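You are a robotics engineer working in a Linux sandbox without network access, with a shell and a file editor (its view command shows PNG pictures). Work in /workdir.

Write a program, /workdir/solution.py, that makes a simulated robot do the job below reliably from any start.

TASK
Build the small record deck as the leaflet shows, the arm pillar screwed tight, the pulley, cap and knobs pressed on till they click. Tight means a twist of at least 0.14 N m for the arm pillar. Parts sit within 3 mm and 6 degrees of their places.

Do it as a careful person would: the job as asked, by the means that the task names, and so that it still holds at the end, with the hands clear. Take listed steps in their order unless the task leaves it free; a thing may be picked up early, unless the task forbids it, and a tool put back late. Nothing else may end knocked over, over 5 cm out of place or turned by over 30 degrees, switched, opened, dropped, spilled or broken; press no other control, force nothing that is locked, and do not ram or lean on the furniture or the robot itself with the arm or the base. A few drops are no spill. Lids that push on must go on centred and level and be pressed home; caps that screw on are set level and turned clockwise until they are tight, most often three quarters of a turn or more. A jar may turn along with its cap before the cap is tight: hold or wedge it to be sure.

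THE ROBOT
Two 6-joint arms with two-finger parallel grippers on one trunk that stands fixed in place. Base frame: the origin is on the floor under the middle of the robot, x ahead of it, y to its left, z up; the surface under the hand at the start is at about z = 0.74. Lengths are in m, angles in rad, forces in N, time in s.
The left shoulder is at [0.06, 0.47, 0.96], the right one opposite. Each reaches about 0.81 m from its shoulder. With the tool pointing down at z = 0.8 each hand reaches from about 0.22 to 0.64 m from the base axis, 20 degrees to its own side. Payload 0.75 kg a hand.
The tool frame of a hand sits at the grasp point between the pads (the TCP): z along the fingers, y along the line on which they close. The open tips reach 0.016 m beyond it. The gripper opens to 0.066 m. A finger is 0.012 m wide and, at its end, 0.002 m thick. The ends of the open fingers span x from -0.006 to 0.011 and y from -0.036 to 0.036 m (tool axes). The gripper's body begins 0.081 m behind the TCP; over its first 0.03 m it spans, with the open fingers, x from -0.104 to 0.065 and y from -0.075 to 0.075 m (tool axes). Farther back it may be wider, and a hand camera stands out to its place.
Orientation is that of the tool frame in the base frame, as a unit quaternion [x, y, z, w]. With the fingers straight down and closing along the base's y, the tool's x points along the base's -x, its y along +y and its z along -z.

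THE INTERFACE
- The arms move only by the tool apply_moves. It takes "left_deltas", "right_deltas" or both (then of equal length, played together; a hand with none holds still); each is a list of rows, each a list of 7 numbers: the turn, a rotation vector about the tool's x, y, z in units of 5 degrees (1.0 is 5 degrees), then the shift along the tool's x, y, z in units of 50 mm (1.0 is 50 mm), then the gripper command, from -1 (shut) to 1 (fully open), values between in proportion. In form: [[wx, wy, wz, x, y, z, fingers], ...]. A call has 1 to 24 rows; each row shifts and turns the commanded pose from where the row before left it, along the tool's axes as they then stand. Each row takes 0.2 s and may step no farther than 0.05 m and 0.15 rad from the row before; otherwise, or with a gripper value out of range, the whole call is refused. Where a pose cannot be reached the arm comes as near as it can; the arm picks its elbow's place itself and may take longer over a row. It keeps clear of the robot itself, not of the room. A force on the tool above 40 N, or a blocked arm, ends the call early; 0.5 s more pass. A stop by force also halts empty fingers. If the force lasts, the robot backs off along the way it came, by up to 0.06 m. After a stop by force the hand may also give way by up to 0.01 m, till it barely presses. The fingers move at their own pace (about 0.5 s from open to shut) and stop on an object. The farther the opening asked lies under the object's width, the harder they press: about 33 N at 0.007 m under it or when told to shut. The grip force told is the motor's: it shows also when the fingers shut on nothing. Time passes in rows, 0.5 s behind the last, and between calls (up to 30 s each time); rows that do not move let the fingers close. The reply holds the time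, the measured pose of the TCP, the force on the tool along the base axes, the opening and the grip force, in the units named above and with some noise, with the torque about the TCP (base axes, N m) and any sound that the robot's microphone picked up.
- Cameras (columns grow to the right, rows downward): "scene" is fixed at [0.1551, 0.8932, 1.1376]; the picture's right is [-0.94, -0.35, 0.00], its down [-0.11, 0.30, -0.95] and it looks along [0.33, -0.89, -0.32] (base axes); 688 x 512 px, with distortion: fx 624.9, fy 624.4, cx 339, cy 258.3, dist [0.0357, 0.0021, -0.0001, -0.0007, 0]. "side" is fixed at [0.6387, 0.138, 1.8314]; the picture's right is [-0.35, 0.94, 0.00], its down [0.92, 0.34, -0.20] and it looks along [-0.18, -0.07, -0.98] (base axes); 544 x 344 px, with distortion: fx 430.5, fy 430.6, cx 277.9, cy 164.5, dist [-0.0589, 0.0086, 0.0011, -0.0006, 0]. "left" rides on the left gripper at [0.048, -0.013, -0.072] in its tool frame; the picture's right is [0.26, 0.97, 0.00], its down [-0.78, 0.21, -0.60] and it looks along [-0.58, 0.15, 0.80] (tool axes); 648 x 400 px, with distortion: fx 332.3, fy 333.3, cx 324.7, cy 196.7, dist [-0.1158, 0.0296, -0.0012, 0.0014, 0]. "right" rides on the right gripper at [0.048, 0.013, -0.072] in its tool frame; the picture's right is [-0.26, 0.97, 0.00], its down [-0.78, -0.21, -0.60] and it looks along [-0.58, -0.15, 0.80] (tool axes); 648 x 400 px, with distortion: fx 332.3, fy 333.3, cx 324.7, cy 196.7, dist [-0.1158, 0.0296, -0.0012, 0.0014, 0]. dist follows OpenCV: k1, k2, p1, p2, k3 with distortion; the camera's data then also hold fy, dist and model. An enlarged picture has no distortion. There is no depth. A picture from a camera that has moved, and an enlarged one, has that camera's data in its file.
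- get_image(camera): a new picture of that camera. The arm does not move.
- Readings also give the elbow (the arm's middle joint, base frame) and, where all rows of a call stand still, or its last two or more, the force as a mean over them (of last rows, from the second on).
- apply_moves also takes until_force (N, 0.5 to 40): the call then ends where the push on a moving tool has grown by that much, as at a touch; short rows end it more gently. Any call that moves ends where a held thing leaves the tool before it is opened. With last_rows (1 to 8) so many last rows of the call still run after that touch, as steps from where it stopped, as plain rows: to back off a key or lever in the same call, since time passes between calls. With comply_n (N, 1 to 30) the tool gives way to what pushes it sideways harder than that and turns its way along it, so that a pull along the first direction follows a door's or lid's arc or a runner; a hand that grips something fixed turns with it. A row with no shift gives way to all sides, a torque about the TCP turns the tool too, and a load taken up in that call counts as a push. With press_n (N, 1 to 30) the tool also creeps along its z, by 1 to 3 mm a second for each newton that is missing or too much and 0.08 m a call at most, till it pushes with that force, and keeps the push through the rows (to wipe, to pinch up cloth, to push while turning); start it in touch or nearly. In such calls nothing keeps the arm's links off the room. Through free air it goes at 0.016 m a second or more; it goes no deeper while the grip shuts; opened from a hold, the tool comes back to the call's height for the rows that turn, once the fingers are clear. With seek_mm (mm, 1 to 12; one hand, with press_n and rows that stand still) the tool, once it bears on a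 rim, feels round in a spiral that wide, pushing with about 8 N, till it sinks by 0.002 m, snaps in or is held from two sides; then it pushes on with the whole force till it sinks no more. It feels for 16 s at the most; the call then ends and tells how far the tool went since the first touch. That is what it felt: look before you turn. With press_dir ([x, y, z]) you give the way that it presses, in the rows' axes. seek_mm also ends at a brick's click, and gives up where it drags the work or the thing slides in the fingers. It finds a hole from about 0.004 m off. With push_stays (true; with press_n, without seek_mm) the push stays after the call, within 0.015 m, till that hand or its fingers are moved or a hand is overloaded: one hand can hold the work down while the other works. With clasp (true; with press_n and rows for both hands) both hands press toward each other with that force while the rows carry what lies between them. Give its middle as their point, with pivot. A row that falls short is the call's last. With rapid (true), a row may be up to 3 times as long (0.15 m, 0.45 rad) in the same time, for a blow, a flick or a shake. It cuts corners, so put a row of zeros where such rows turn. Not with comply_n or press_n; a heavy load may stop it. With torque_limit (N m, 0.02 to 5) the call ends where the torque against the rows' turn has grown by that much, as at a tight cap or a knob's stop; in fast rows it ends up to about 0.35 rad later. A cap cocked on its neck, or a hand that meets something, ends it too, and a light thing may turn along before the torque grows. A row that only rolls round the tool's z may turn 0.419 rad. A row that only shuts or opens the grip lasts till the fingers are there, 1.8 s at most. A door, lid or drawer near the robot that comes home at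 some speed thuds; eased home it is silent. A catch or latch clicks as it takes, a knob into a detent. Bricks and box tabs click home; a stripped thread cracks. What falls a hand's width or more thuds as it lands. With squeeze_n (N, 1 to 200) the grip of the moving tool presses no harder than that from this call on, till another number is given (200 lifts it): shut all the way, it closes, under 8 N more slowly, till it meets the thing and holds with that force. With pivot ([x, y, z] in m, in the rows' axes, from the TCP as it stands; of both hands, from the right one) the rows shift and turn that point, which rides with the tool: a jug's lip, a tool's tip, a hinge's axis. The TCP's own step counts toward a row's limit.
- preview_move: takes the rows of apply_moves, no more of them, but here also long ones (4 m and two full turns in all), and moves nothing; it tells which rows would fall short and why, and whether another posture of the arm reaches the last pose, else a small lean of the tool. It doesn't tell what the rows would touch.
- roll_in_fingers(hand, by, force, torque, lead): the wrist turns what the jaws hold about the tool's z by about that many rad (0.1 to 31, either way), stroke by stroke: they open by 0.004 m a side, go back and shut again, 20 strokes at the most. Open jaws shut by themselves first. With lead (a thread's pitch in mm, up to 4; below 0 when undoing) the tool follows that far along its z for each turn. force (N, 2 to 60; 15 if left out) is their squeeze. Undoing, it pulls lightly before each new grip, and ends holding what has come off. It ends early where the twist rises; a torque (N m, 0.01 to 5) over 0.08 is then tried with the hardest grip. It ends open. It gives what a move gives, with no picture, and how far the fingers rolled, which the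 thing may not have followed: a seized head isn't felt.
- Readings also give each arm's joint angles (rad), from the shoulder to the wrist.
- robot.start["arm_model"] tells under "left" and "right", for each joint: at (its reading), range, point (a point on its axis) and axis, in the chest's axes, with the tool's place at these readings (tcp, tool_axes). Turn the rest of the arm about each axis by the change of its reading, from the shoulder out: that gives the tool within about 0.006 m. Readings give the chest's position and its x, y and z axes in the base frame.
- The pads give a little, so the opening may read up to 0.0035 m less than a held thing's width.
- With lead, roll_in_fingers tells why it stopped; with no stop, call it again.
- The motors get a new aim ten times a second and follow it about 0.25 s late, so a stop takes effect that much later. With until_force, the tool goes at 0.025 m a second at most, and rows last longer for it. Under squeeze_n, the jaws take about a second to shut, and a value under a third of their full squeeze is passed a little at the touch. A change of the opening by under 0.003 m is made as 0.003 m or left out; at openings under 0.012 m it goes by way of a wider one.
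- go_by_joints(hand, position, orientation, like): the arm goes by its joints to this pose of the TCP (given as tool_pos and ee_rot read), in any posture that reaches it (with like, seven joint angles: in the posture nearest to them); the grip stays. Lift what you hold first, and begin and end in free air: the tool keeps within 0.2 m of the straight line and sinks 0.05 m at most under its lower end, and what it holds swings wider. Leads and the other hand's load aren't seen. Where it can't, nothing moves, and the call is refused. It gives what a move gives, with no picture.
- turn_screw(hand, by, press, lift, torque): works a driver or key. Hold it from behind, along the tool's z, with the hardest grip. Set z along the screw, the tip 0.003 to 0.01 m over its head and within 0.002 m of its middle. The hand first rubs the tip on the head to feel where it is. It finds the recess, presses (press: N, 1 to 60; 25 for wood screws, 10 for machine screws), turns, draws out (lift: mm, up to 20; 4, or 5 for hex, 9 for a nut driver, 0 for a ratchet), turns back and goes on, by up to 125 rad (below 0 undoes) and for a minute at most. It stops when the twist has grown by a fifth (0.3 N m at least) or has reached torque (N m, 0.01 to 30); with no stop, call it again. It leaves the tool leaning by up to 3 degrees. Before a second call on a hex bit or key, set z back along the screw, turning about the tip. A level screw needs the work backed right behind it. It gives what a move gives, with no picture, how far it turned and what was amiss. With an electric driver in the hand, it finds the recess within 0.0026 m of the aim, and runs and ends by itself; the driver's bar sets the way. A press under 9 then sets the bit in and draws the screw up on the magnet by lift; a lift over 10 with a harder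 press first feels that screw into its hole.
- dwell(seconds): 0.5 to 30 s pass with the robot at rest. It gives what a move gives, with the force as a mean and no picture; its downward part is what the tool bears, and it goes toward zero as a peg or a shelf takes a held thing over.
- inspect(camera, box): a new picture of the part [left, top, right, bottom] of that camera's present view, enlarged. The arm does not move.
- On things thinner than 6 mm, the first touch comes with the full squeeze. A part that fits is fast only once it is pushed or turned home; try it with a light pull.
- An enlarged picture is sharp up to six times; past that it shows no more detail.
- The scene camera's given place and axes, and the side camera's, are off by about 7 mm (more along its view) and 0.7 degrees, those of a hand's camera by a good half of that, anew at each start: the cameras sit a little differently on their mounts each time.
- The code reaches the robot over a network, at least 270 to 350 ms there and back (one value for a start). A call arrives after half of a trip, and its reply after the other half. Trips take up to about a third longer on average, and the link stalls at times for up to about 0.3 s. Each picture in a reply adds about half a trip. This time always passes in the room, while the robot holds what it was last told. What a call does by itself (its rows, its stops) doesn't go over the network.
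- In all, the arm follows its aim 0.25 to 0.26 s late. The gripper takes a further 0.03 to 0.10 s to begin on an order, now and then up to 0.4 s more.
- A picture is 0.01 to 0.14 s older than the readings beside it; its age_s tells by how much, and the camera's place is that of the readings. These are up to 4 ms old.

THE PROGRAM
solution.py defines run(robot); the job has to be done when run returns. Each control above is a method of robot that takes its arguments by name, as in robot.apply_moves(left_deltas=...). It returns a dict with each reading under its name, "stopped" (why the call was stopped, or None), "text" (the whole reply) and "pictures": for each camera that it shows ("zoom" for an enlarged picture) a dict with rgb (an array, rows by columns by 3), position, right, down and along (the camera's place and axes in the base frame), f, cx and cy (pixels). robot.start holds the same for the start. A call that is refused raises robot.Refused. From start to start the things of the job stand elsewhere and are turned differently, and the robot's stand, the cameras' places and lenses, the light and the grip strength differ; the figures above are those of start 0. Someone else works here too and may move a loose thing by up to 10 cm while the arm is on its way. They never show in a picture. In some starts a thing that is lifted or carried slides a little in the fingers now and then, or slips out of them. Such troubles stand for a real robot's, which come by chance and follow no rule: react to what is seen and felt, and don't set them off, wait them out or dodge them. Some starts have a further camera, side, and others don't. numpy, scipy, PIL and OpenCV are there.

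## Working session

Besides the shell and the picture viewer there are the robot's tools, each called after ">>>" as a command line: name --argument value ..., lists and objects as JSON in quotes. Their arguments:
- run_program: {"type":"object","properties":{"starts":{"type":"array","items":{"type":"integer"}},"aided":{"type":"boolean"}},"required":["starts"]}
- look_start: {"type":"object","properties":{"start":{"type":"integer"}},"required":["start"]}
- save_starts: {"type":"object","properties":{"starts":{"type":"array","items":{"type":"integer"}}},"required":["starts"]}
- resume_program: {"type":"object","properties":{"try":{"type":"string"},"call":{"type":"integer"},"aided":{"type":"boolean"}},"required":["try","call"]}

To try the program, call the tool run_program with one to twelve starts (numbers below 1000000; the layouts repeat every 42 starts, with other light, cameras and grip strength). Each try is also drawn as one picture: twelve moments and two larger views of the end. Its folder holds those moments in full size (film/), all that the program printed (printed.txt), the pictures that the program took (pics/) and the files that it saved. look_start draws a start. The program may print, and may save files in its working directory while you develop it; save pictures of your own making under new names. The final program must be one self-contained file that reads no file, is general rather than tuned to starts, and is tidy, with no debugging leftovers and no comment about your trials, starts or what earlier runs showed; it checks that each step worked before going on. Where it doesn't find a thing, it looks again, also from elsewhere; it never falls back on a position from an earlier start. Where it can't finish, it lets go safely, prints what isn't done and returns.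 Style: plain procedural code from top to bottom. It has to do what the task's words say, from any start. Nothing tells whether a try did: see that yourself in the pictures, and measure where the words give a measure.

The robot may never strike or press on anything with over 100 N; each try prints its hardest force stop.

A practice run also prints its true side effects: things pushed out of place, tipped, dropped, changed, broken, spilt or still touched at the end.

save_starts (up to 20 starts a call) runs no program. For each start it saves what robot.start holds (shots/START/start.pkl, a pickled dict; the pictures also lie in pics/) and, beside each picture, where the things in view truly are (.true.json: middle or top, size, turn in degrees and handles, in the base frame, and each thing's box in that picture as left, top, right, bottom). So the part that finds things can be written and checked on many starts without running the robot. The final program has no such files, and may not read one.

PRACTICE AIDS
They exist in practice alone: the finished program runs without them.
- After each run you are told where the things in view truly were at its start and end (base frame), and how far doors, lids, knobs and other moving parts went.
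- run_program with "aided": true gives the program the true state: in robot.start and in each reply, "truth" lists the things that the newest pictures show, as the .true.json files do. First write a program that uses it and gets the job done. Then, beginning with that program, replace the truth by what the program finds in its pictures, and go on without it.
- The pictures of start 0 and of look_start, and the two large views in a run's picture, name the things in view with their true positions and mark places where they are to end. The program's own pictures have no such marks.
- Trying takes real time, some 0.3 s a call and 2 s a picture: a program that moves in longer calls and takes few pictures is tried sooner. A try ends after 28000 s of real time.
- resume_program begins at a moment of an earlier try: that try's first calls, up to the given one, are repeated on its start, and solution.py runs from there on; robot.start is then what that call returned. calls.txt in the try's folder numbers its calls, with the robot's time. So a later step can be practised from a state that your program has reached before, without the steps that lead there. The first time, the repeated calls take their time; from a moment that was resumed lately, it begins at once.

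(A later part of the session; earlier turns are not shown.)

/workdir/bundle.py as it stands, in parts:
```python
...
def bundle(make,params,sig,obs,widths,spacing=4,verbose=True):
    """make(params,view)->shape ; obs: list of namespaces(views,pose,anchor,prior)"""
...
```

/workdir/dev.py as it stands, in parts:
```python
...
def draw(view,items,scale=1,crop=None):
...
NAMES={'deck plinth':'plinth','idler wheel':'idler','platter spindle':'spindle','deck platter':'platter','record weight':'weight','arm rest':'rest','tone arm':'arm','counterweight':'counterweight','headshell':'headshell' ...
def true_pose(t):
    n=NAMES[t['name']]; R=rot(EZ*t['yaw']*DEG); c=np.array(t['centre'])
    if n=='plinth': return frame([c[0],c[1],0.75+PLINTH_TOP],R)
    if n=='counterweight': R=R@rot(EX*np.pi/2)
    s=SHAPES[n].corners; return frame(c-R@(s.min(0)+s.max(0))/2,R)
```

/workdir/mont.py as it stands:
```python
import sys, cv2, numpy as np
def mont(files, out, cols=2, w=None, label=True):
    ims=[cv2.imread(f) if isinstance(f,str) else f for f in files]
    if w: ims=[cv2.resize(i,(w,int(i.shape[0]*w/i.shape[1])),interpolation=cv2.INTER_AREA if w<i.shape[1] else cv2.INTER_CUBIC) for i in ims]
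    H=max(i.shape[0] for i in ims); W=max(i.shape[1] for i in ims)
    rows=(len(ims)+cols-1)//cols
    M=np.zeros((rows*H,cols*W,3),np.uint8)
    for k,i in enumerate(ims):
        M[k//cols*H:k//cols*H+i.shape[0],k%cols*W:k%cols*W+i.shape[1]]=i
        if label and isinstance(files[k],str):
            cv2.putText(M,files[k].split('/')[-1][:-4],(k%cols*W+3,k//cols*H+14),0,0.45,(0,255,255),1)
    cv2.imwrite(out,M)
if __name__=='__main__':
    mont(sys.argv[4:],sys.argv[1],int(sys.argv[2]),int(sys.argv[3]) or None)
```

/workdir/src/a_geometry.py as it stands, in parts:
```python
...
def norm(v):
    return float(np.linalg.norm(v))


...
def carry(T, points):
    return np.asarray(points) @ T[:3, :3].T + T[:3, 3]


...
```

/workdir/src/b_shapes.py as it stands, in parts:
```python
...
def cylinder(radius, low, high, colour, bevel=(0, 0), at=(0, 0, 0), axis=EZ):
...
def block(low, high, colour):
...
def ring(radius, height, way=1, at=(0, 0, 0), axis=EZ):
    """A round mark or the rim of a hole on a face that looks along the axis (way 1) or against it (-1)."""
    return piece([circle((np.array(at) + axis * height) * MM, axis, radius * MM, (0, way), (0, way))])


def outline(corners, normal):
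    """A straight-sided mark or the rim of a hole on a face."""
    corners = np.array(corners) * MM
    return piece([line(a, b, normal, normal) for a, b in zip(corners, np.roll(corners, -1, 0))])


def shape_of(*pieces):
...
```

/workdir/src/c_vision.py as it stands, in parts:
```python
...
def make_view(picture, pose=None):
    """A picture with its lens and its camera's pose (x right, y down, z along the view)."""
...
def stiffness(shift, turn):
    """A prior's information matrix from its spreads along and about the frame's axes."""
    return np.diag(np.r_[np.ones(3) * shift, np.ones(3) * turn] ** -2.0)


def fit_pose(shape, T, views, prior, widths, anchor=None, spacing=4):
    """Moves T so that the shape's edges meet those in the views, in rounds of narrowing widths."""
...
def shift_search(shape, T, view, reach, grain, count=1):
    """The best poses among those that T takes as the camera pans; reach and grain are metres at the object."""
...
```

View /workdir/tmp/l.png

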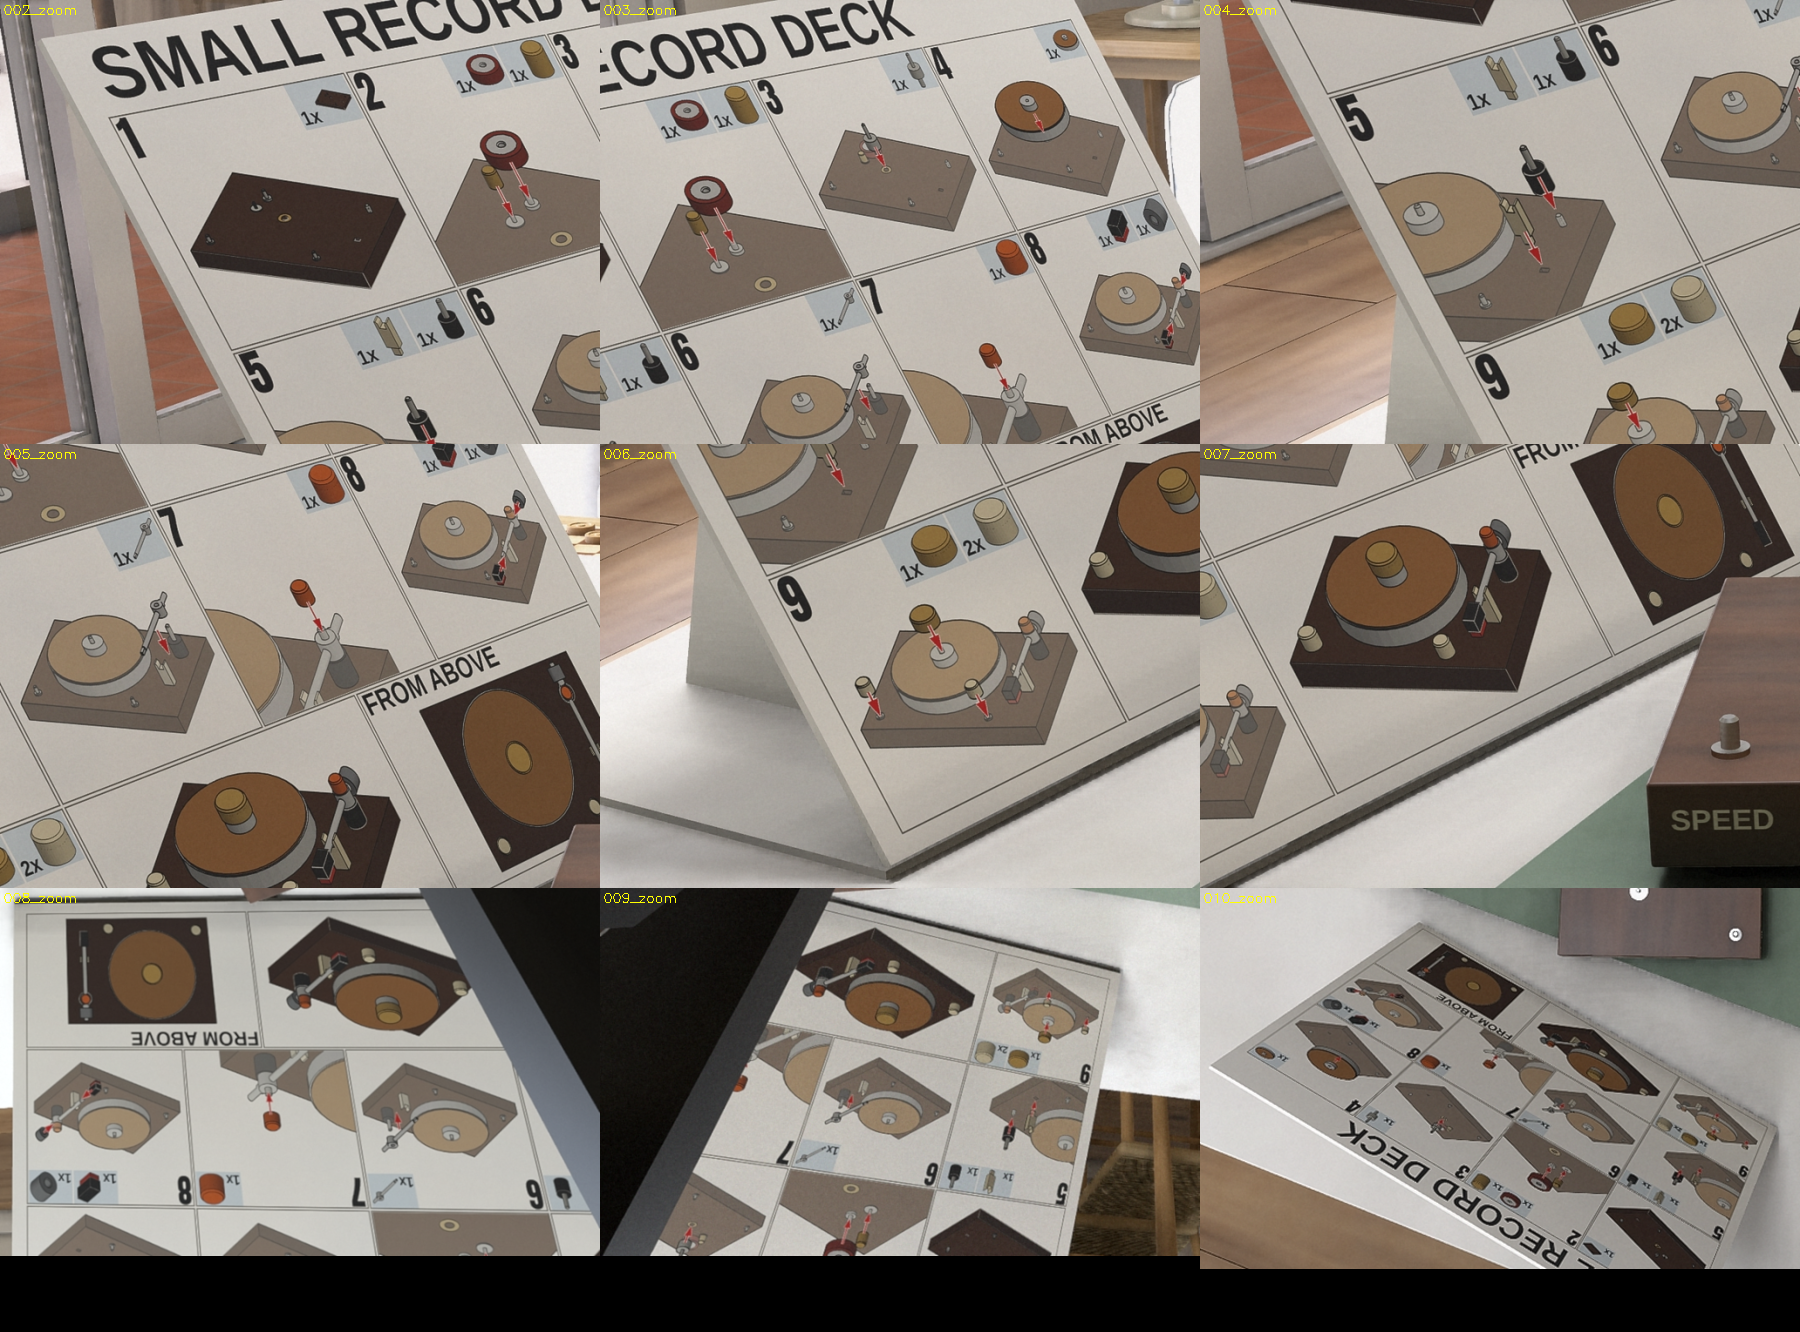

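View /workdir/tmp/z.png

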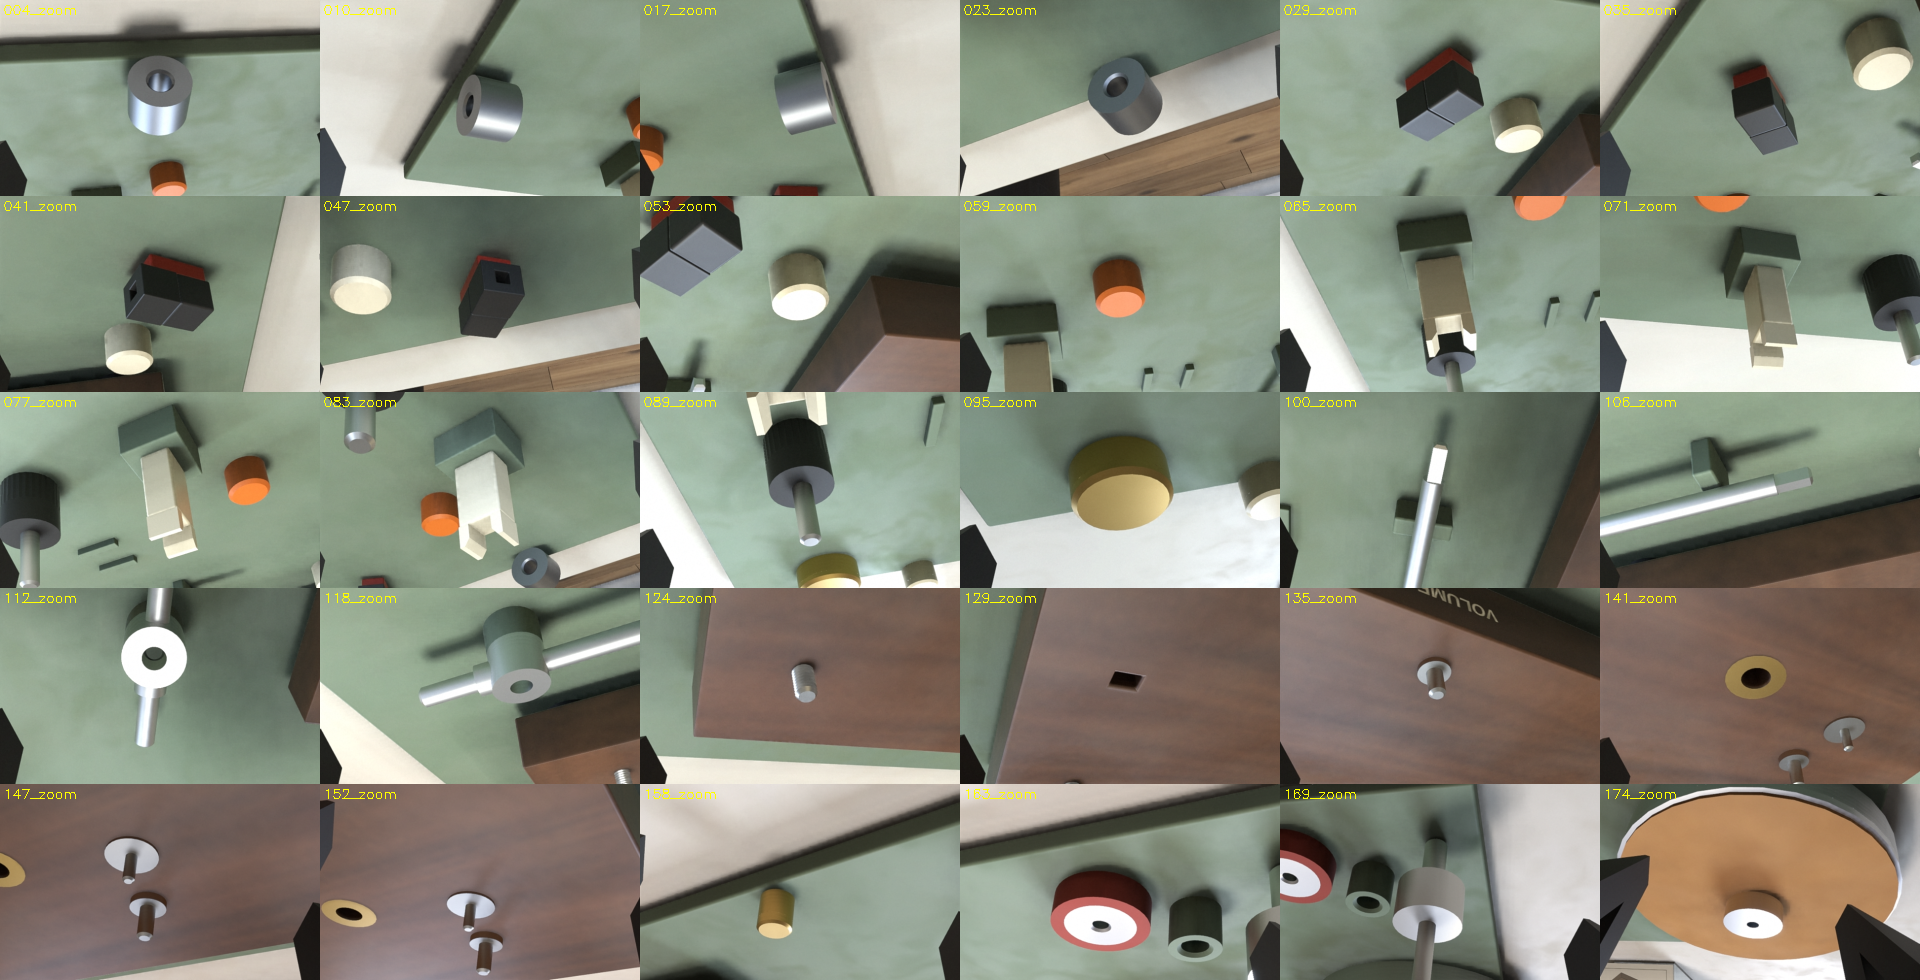

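```bash
cd /workdir && cat > exp/reach.py <<'E'
from dev import *
SH={'L':np.array([0.06,0.47]),'R':np.array([0.06,-0.47])}
tg={'idler':IDLER_POST,'pul':MOTOR_SHAFT,'bear':BEARING,'sock':SOCKET,'stud':STUD,'head':(108,-70,0),'cw':(108,85,0),'k1':KNOB_SHAFTS[0],'k2':KNOB_SHAFTS[1]}
for s in range(20):
    th={}
    for f in glob.glob(f'shots/{s}/pics/*.true.json'):
        for t in json.load(open(f))['things']: th[(t['name'],tuple(t['centre']))]=t
    th=list(th.values())
    P=[t for t in th if t['name']=='deck plinth'][0]; B=[t for t in th if 'board' in t['name']][0]
    T=true_pose(P)
    print(s,'board',B['centre'][:2],B['yaw'],'plinth',P['centre'][:2],P['yaw'],' '.join('%s %d/%d'%(k,*[norm(carry(T,np.array(v)*MM)[:2]-SH[h])*100 for h in 'LR']) for k,v in tg.items()))
    print('      ',' '.join('%s%s %d/%d'%(NAMES[t['name']][:5],'*%d'%t['tilt'] if t['tilt'] else '',*[norm(np.array(t['centre'][:2])-SH[h])*100 for h in 'LR']) for t in th if t['name'] in NAMES and t is not P))
E
./py exp/reach.py
```

```text
0 board [0.475, 0.015] -89.0 plinth [0.487, -0.008] -160.0 idler 71/66 pul 69/68 bear 65/64 sock 58/54 stud 66/50 head 54/57 cw 69/49 k1 63/76 k2 54/62
       idler*27 26/88 spind 37/77 platt 48/90 weigh 90/60 rest 87/40 arm 79/53 count 76/43 heads 94/56 pulle 41/71 pilla*90 88/48 cap 88/53 knob 87/30 knob 82/30
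1 board [0.473, 0.02] -90.0 plinth [0.489, 0.027] 81.0 idler 61/57 pul 64/58 bear 62/63 sock 57/75 stud 51/72 head 62/78 cw 48/71 k1 74/60 k2 65/74
       idler 46/81 spind 30/88 platt 46/97 weigh 95/55 rest 86/39 arm 78/53 count 81/31 heads 81/51 pulle 60/49 pilla*90 89/48 cap 88/57 knob*86 90/32 knob 86/36
2 board [0.425, -0.14] -90.0 plinth [0.394, -0.169] -89.0 idler 69/52 pul 66/51 bear 70/47 sock 81/37 stud 84/43 head 79/32 cw 85/46 k1 58/49 k2 74/35
       idler*21 31/76 spind 52/66 platt 45/81 weigh 97/53 rest 99/32 arm 90/42 count 104/44 heads 92/39 pulle 50/54 pilla*90 101/37 cap 97/42 knob*36 106/53 knob 97/26
3 board [0.475, -0.04] -90.0 plinth [0.465, -0.04] -90.0 idler 63/67 pul 61/65 bear 63/61 sock 72/50 stud 77/56 head 70/46 cw 78/58 k1 51/63 k2 65/49
       idler*22 29/80 spind 37/80 platt 55/86 weigh 100/58 rest 92/38 arm 83/51 count 95/52 heads 80/39 pulle*87 51/54 pilla*90 88/29 cap 87/38 knob 76/66 knob 98/49
4 board [0.528, -0.048] -91.0 plinth [0.518, -0.048] -91.0 idler 68/70 pul 65/69 bear 68/64 sock 76/53 stud 80/59 head 73/49 cw 82/62 k1 55/66 k2 68/52
       idler 40/80 spind 37/86 platt 57/91 weigh 103/61 rest 95/42 arm 87/55 count 88/33 heads 80/41 pulle 44/70 pilla 98/49 cap 90/41 knob 77/45 knob 100/64
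5 board [0.475, -0.04] -90.0 plinth [0.465, -0.04] -90.0 idler 63/67 pul 61/65 bear 63/61 sock 72/50 stud 77/56 head 70/46 cw 78/58 k1 51/63 k2 65/49
       idler 38/78 spind 32/80 platt 50/85 weigh 99/58 rest 92/38 arm 83/51 count 94/46 heads 89/33 pulle 78/67 pilla*90 97/52 cap 90/54 knob*37 49/56 knob 79/37
6 board [0.525, -0.09] -90.0 plinth [0.515, -0.09] -90.0 idler 70/67 pul 68/65 bear 70/61 sock 79/51 stud 84/57 head 77/47 cw 85/60 k1 58/62 k2 72/49
       idler 41/73 spind 34/85 platt 62/86 weigh 106/62 rest 98/42 arm 90/53 count 95/32 heads 93/46 pulle 51/67 pilla*90 89/38 cap 103/55 knob*34 85/32 knob 95/36
7 board [0.469, -0.033] -90.0 plinth [0.489, -0.043] -4.0 idler 58/60 pul 60/57 bear 64/59 sock 76/66 stud 71/71 head 79/63 cw 69/74 k1 65/47 k2 76/58
       idler 38/75 spind 30/85 platt 50/85 weigh 96/48 rest 91/37 arm 82/50 count 89/33 heads 91/49 pulle 43/64 pilla*90 87/43 cap 91/55 knob*86 88/25 knob 94/55
8 board [0.465, -0.085] -90.0 plinth [0.455, -0.085] -90.0 idler 66/63 pul 63/61 bear 66/57 sock 76/46 stud 80/52 head 73/42 cw 81/55 k1 54/59 k2 68/45
       idler 41/65 spind 40/85 platt 54/84 weigh 97/45 rest 96/36 arm 87/48 count 102/56 heads 91/49 pulle 64/77 pilla*90 92/26 cap 85/32 knob 58/50 knob 88/27
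9 board [0.425, -0.09] -90.0 plinth [0.415, -0.09] -90.0 idler 64/60 pul 61/58 bear 64/54 sock 74/43 stud 78/49 head 72/39 cw 79/51 k1 52/57 k2 67/42
       idler 28/80 spind 33/81 platt 50/83 weigh 104/52 rest 95/32 arm 85/44 count 82/30 heads 93/22 pulle 60/72 pilla*90 100/46 cap 90/36 knob*86 77/66 knob 95/52
10 board [0.475, -0.04] -90.0 plinth [0.491, -0.019] 2.0 idler 57/61 pul 59/59 bear 62/61 sock 73/69 stud 68/74 head 77/66 cw 66/76 k1 64/48 k2 74/61
       idler*17 36/90 spind 35/76 platt*6 54/93 weigh 98/51 rest 92/38 arm 83/51 count 93/47 heads 92/41 pulle*90 51/55 pilla*90 89/34 cap 97/57 knob*90 84/27 knob 78/36
11 board [0.525, 0.01] -90.0 plinth [0.561, -0.019] -173.0 idler 77/70 pul 76/72 bear 72/68 sock 62/60 stud 68/55 head 57/63 cw 71/53 k1 72/81 k2 60/68
       idler*27 37/78 spind 33/86 platt 53/96 weigh 83/47 rest 89/44 arm 82/57 count 76/46 heads 91/52 pulle 59/81 pilla*90 94/64 cap 82/37 knob 103/62 knob 98/59
12 board [0.475, 0.06] -90.0 plinth [0.482, 0.057] 113.0 idler 63/60 pul 65/62 bear 60/65 sock 50/74 stud 46/68 head 52/79 cw 45/66 k1 72/69 k2 57/77
       idler 33/89 spind 26/93 platt 47/91 weigh 89/56 rest 83/41 arm 75/56 count 92/61 heads 77/37 pulle 50/55 pilla*90 80/55 cap 72/43 knob 82/33 knob 70/38
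13 board [0.475, -0.04] -90.0 plinth [0.515, -0.049] 2.0 idler 61/60 pul 62/58 bear 66/60 sock 77/69 stud 72/73 head 81/66 cw 70/75 k1 68/48 k2 78/61
       idler*23 29/82 spind 26/87 platt 48/92 weigh 98/51 rest 92/38 arm 83/51 count 82/41 heads 101/58 pulle 56/80 pilla*90 95/41 cap 86/48 knob 47/60 knob 87/31
14 board [0.525, 0.01] -90.0 plinth [0.515, 0.01] -90.0 idler 64/74 pul 61/73 bear 63/68 sock 71/57 stud 76/63 head 68/53 cw 78/65 k1 51/70 k2 63/56
       idler 39/83 spind 34/96 platt 54/93 weigh 96/59 rest 89/44 arm 82/57 count 89/40 heads 84/35 pulle 60/50 pilla*90 76/44 cap 78/37 knob 94/43 knob 87/46
15 board [0.475, -0.04] -90.0 plinth [0.465, -0.04] -90.0 idler 63/67 pul 61/65 bear 63/61 sock 72/50 stud 77/56 head 70/46 cw 78/58 k1 51/63 k2 65/49
       idler 48/97 spind 30/80 platt 51/83 weigh 99/58 rest 92/38 arm 83/51 count 84/41 heads 91/60 pulle*87 71/36 pilla*90 90/34 cap 84/35 knob*33 55/49 knob 83/31
16 board [0.475, 0.06] -90.0 plinth [0.465, 0.06] -90.0 idler 57/74 pul 54/73 bear 56/69 sock 64/57 stud 69/62 head 61/53 cw 71/64 k1 44/72 k2 56/57
       idler*29 25/94 spind 33/96 platt 47/91 weigh 90/54 rest 83/41 arm 75/56 count 84/44 heads 75/43 pulle 62/86 pilla*90 91/60 cap 86/48 knob 82/36 knob 77/34
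17 board [0.475, 0.01] -90.0 plinth [0.465, 0.01] -90.0 idler 60/70 pul 57/69 bear 60/65 sock 68/53 stud 73/59 head 65/50 cw 75/61 k1 47/68 k2 60/53
       idler 37/76 spind 30/92 platt 46/92 weigh 92/59 rest 87/39 arm 79/53 count 91/47 heads 83/29 pulle 52/55 pilla*90 81/39 cap 81/45 knob 66/41 knob 79/31
18 board [0.469, -0.022] -89.0 plinth [0.459, -0.023] -89.0 idler 62/67 pul 59/66 bear 62/62 sock 71/50 stud 75/56 head 68/47 cw 77/59 k1 49/64 k2 63/50
       idler 38/71 spind 32/88 platt 48/92 weigh 95/48 rest 90/38 arm 82/51 count 87/51 heads 84/36 pulle 45/68 pilla*90 84/29 cap 93/59 knob 70/38 knob 89/32
19 board [0.527, -0.116] -90.0 plinth [0.517, -0.116] -90.0 idler 72/65 pul 70/64 bear 72/60 sock 82/50 stud 86/56 head 79/45 cw 88/59 k1 60/60 k2 74/48
       idler 45/72 spind 41/80 platt 57/87 weigh 110/62 rest 101/42 arm 93/53 count 98/45 heads 93/41 pulle 67/48 pilla*90 92/35 cap 96/32 knob 86/40 knob 100/59
```

```bash
cd /workdir && cat > exp/b1.py <<'E'
from bundle import *
def make(p,v):
    B=(p.bx,p.by,0); I=(p.ix,p.iy,0); M=(p.mx,p.my,0); S=(p.sx,p.sy,0); K=((p.k1x,p.k1y,0),(p.k2x,p.k2y,0))
    return shape_of(block((-140,-100,-p.h),(140,100,0),'wood'),
        ring(p.br,p.bh,at=B),ring(p.bi,p.bh,at=B),
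        cylinder(p.icr,0,p.ich,'metal',at=I),cylinder(p.ir,p.ich,p.ih,'metal',(0,p.ib),I),
        ring(p.mwr,p.mwh,at=M),cylinder(p.mr,p.mwh,p.mh,'metal',(0,p.mb),M),
        cylinder(p.sr,0,p.sh,'metal',(0,p.sb),S),
        outline(np.array([p.ox,p.oy,0])+[(-p.oa,-p.ob,0),(p.oa,-p.ob,0),(p.oa,p.ob,0),(-p.oa,p.ob,0)],EZ),
        *[cylinder(p.kcr,0,p.kch,'metal',at=a) for a in K],*[cylinder(p.kr,p.kch,p.kh,'metal',(0,p.kb),a) for a in K])
par=dict(h=30,bx=-25,by=10,ix=-63,iy=50,mx=-73,my=22,sx=108,sy=55,k1x=-118,k1y=-75,k2x=55,k2y=-80,br=11,bh=0.1,bi=5,icr=7,ich=3,ir=3,ih=16,ib=1,mwr=9,mwh=0.5,mr=2,mh=10,mb=0.8,sr=4,sh=14,sb=1.5,ox=108,oy=-20,oa=5,ob=4,kcr=6,kch=2,kr=3,kh=12,kb=1)
par={k:v+0.013 for k,v in par.items()}
obs=[]
def init(v,T0):
    best=None
    for s,T in shift_search(SHAPES['plinth'],T0,v,0.03,0.003,3):
        r=fit_pose(SHAPES['plinth'],T,[v],stiffness(0.02,0.1),[0.008,0.005,0.003,0.002,0.001,0.001])
        if best is None or r.score>best.score: best=r
    return best
L=pickle.load(open('runs/005_start5/log.pkl','rb'))
T0=true_pose([t for t in L[0]['reply']['truth'] if t['name']=='deck plinth'][0])
for e in L[1:]:
    if e['tag']!='plinth': continue
    v=make_view(list(e['reply']['pictures'].values())[0]); b=init(v,T0)
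    obs.append(SimpleNamespace(views=[v],pose=b.pose,anchor=b.pose,prior=stiffness(0.02,0.1)))
n0=len(obs)
L=pickle.load(open('runs/004_start4/log.pkl','rb'))
T0=true_pose([t for e in L for t in e['reply']['truth'] if t['name']=='deck plinth'][0])
for i in range(40,52,2):
    v,z=[make_view(list(L[k]['reply']['pictures'].values())[0]) for k in (i,i+1)]
    b=init(v,T0); print(b.score)
    obs.append(SimpleNamespace(views=[v,z],pose=b.pose,anchor=b.pose,prior=stiffness(0.02,0.1)))
par=bundle(make,par,{'*':2},obs,[0.002,0.0015,0.001,0.001,0.0006,0.0004],spacing=3)
par=bundle(make,par,{'*':1},obs,[0.0004,0.0003,0.0002,0.0002],spacing=3)
print(np.round([o.score for o in obs],2))
sh=make(SimpleNamespace(**par),None)
mont([draw(o.views[1],[(sh,o.pose)]) for o in obs[n0:]],'tmp/a.png',3)
E
time ./py exp/b1.py
```

```text
0.4132716918384912
0.5705181634418548
0.5293666768152776
0.5222662636563956
0.469037880080745
0.33397790348339973
score 0.55 h=29.02(0.11) bx=-25.09(0.09) by=7.85(0.11) ix=-65.34(0.09) iy=49.12(0.12) mx=-75.71(0.08) my=21.94(0.11) sx=106.17(0.12) sy=55.08(0.19) k1x=-117.48(0.08) k1y=-75.47(0.08) k2x=56.12(0.11) k2y=-80.46(0.07) br=10.96(0.06) bh=0.00(0.11) bi=5.06(0.08) icr=6.56(0.08) ich=2.22(0.13) ir=2.60(0.07) ih=15.10(0.16) ib=0.28(0.15) mwr=9.03(0.06) mwh=0.88(0.10) mr=1.93(0.07) mh=10.48(0.17) mb=0.36(0.15) sr=2.95(0.09) sh=12.38(0.22) sb=0.33(0.16) ox=105.19(0.11) oy=-20.35(0.11) oa=5.35(0.10) ob=3.50(0.09) kcr=5.97(0.04) kch=1.87(0.11) kr=2.81(0.05) kh=11.80(0.14) kb=0.75(0.08)
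score 0.56 h=28.76(0.10) bx=-25.16(0.08) by=7.95(0.10) ix=-65.89(0.07) iy=48.71(0.10) mx=-75.89(0.07) my=22.03(0.09) sx=105.86(0.11) sy=55.12(0.17) k1x=-117.50(0.08) k1y=-75.52(0.07) k2x=56.08(0.10) k2y=-80.52(0.06) br=10.95(0.04) bh=0.12(0.09) bi=5.18(0.05) icr=6.79(0.06) ich=2.78(0.09) ir=2.77(0.05) ih=15.34(0.13) ib=0.41(0.12) mwr=9.02(0.04) mwh=0.92(0.08) mr=1.99(0.04) mh=10.37(0.13) mb=0.16(0.11) sr=3.08(0.08) sh=12.24(0.18) sb=0.14(0.13) ox=105.20(0.09) oy=-20.26(0.11) oa=5.29(0.08) ob=3.52(0.08) kcr=6.05(0.03) kch=1.96(0.09) kr=2.96(0.04) kh=11.93(0.11) kb=0.98(0.06)
[0.66 0.62 0.72 0.63 0.59 0.62 0.38 0.64 0.64 0.67 0.47 0.45 0.72 0.65 0.66 0.59 0.69 0.45 0.54 0.61 0.38 0.6  0.38 0.56 0.45 0.47 0.35 0.68 0.53 0.57 0.65 0.61 0.6  0.26]
real	0m22.752s
user	0m22.334s
sys	0m0.376s
```

View /workdir/tmp/a.png

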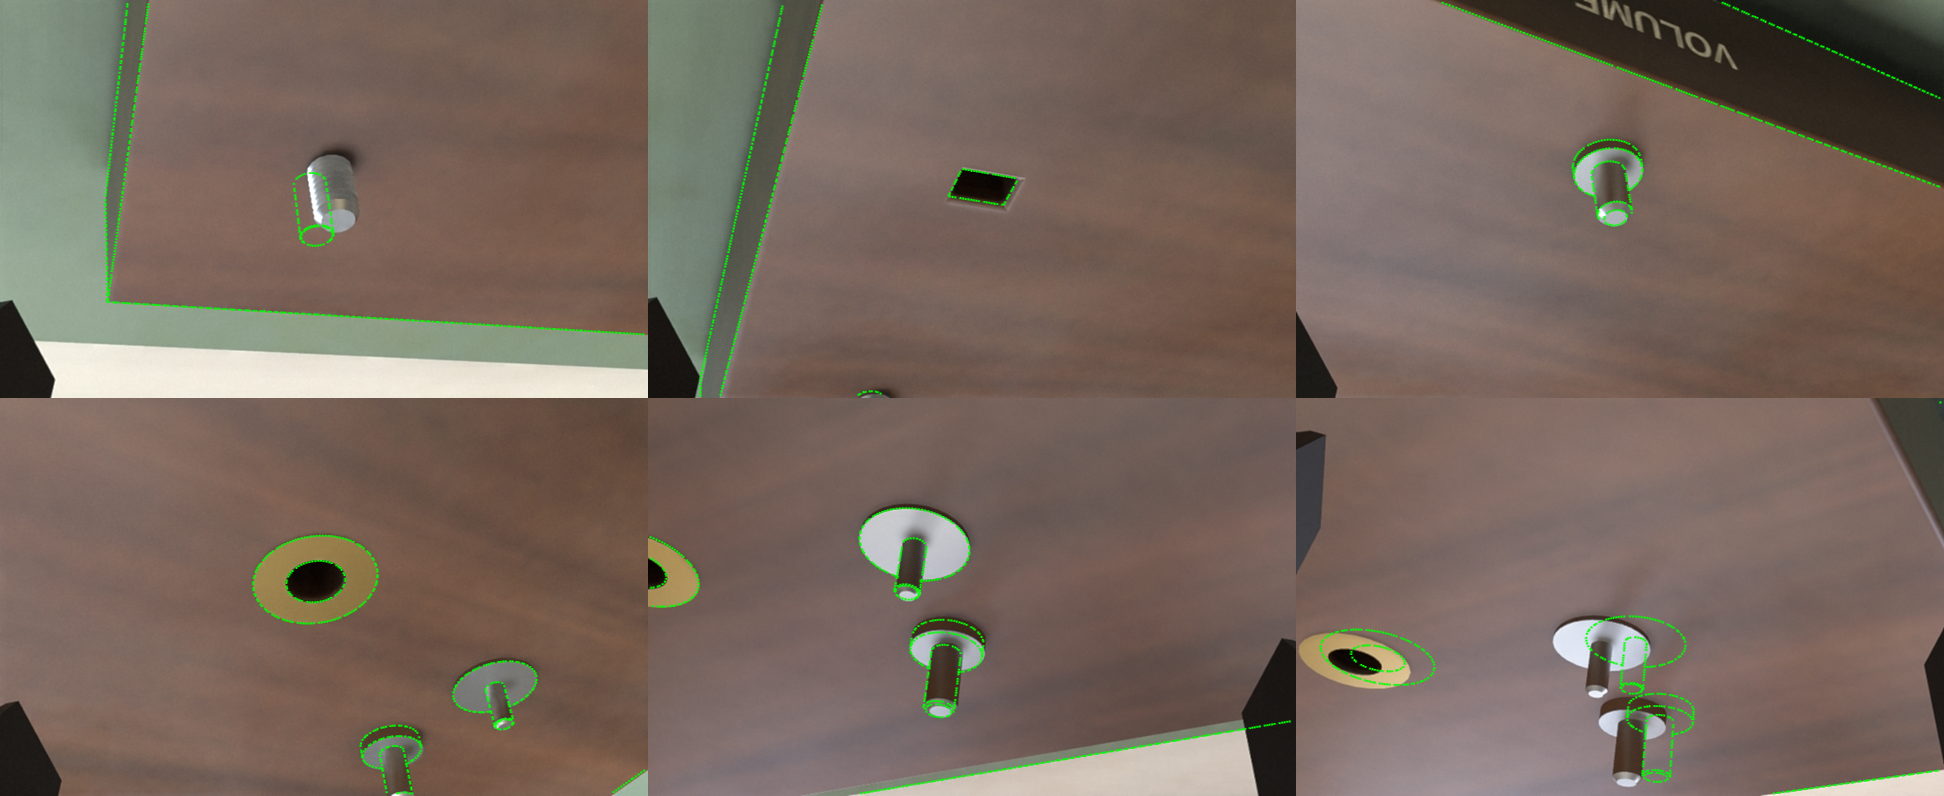

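```bash
cd /workdir && python3 - <<'E'
import re
s=open('exp/b1.py').read()
s=s.replace("par=dict(h=30,bx=-25,by=10,ix=-63,iy=50,mx=-73,my=22,sx=108,sy=55,k1x=-118,k1y=-75,k2x=55,k2y=-80","par=dict(h=29,bx=-25,by=8,ix=-66,iy=49,mx=-76,my=22,sx=105,sy=52,k1x=-117.5,k1y=-75.5,k2x=56,k2y=-80.5").replace("ox=108,oy=-20,oa=5,ob=4","ox=105,oy=-20,oa=5.3,ob=3.5").replace("mwh=0.5,mr=2,mh=10,","mwh=1,mr=2,mh=11,")
s=s.replace("obs=[]","obs=[]; SHAPES['plinth']=make(SimpleNamespace(**par),None)").replace("0.03,0.003,3)","0.03,0.003,8)").replace("[0.002,0.0015,0.001,0.001,0.0006,0.0004]","[0.001,0.001,0.0006,0.0004]")
open('exp/b1.py','w').write(s)
E
time ./py exp/b1.py
```

```text
0.4510925057809366
0.6135848712381045
0.5874639800566965
0.6635331463987021
0.5905342073286887
0.32964965678801045
score 0.58 h=28.60(0.11) bx=-25.13(0.09) by=7.97(0.11) ix=-66.17(0.08) iy=48.53(0.11) mx=-75.85(0.08) my=21.84(0.10) sx=104.76(0.10) sy=53.29(0.18) k1x=-117.43(0.08) k1y=-75.47(0.08) k2x=56.05(0.11) k2y=-80.45(0.07) br=10.89(0.05) bh=0.24(0.11) bi=4.99(0.07) icr=6.95(0.07) ich=2.84(0.11) ir=2.93(0.07) ih=15.76(0.17) ib=0.91(0.15) mwr=9.01(0.06) mwh=0.93(0.10) mr=1.92(0.06) mh=10.81(0.17) mb=0.62(0.15) sr=3.64(0.08) sh=13.40(0.19) sb=0.89(0.14) ox=105.16(0.11) oy=-20.14(0.11) oa=5.35(0.09) ob=3.64(0.09) kcr=6.01(0.04) kch=1.83(0.11) kr=2.88(0.04) kh=11.77(0.14) kb=0.92(0.08)
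score 0.58 h=28.51(0.10) bx=-25.10(0.08) by=7.91(0.10) ix=-66.22(0.07) iy=48.37(0.09) mx=-75.82(0.07) my=21.89(0.09) sx=104.80(0.09) sy=53.68(0.16) k1x=-117.40(0.07) k1y=-75.47(0.07) k2x=56.10(0.10) k2y=-80.50(0.06) br=10.85(0.04) bh=0.36(0.09) bi=5.10(0.05) icr=7.01(0.05) ich=2.78(0.08) ir=2.97(0.04) ih=15.76(0.12) ib=0.94(0.10) mwr=9.01(0.04) mwh=0.93(0.08) mr=1.98(0.04) mh=10.93(0.12) mb=0.72(0.10) sr=3.52(0.06) sh=13.37(0.15) sb=0.62(0.11) ox=105.18(0.09) oy=-20.09(0.10) oa=5.30(0.08) ob=3.72(0.07) kcr=6.04(0.03) kch=1.90(0.09) kr=2.95(0.04) kh=11.85(0.11) kb=0.98(0.06)
[0.65 0.6  0.72 0.62 0.58 0.63 0.38 0.6  0.63 0.66 0.49 0.6  0.71 0.66 0.66 0.59 0.69 0.46 0.55 0.62 0.56 0.61 0.37 0.55 0.39 0.46 0.46 0.67 0.59 0.57 0.66 0.64 0.7  0.26]
real	0m22.171s
user	0m21.981s
sys	0m0.192s
```

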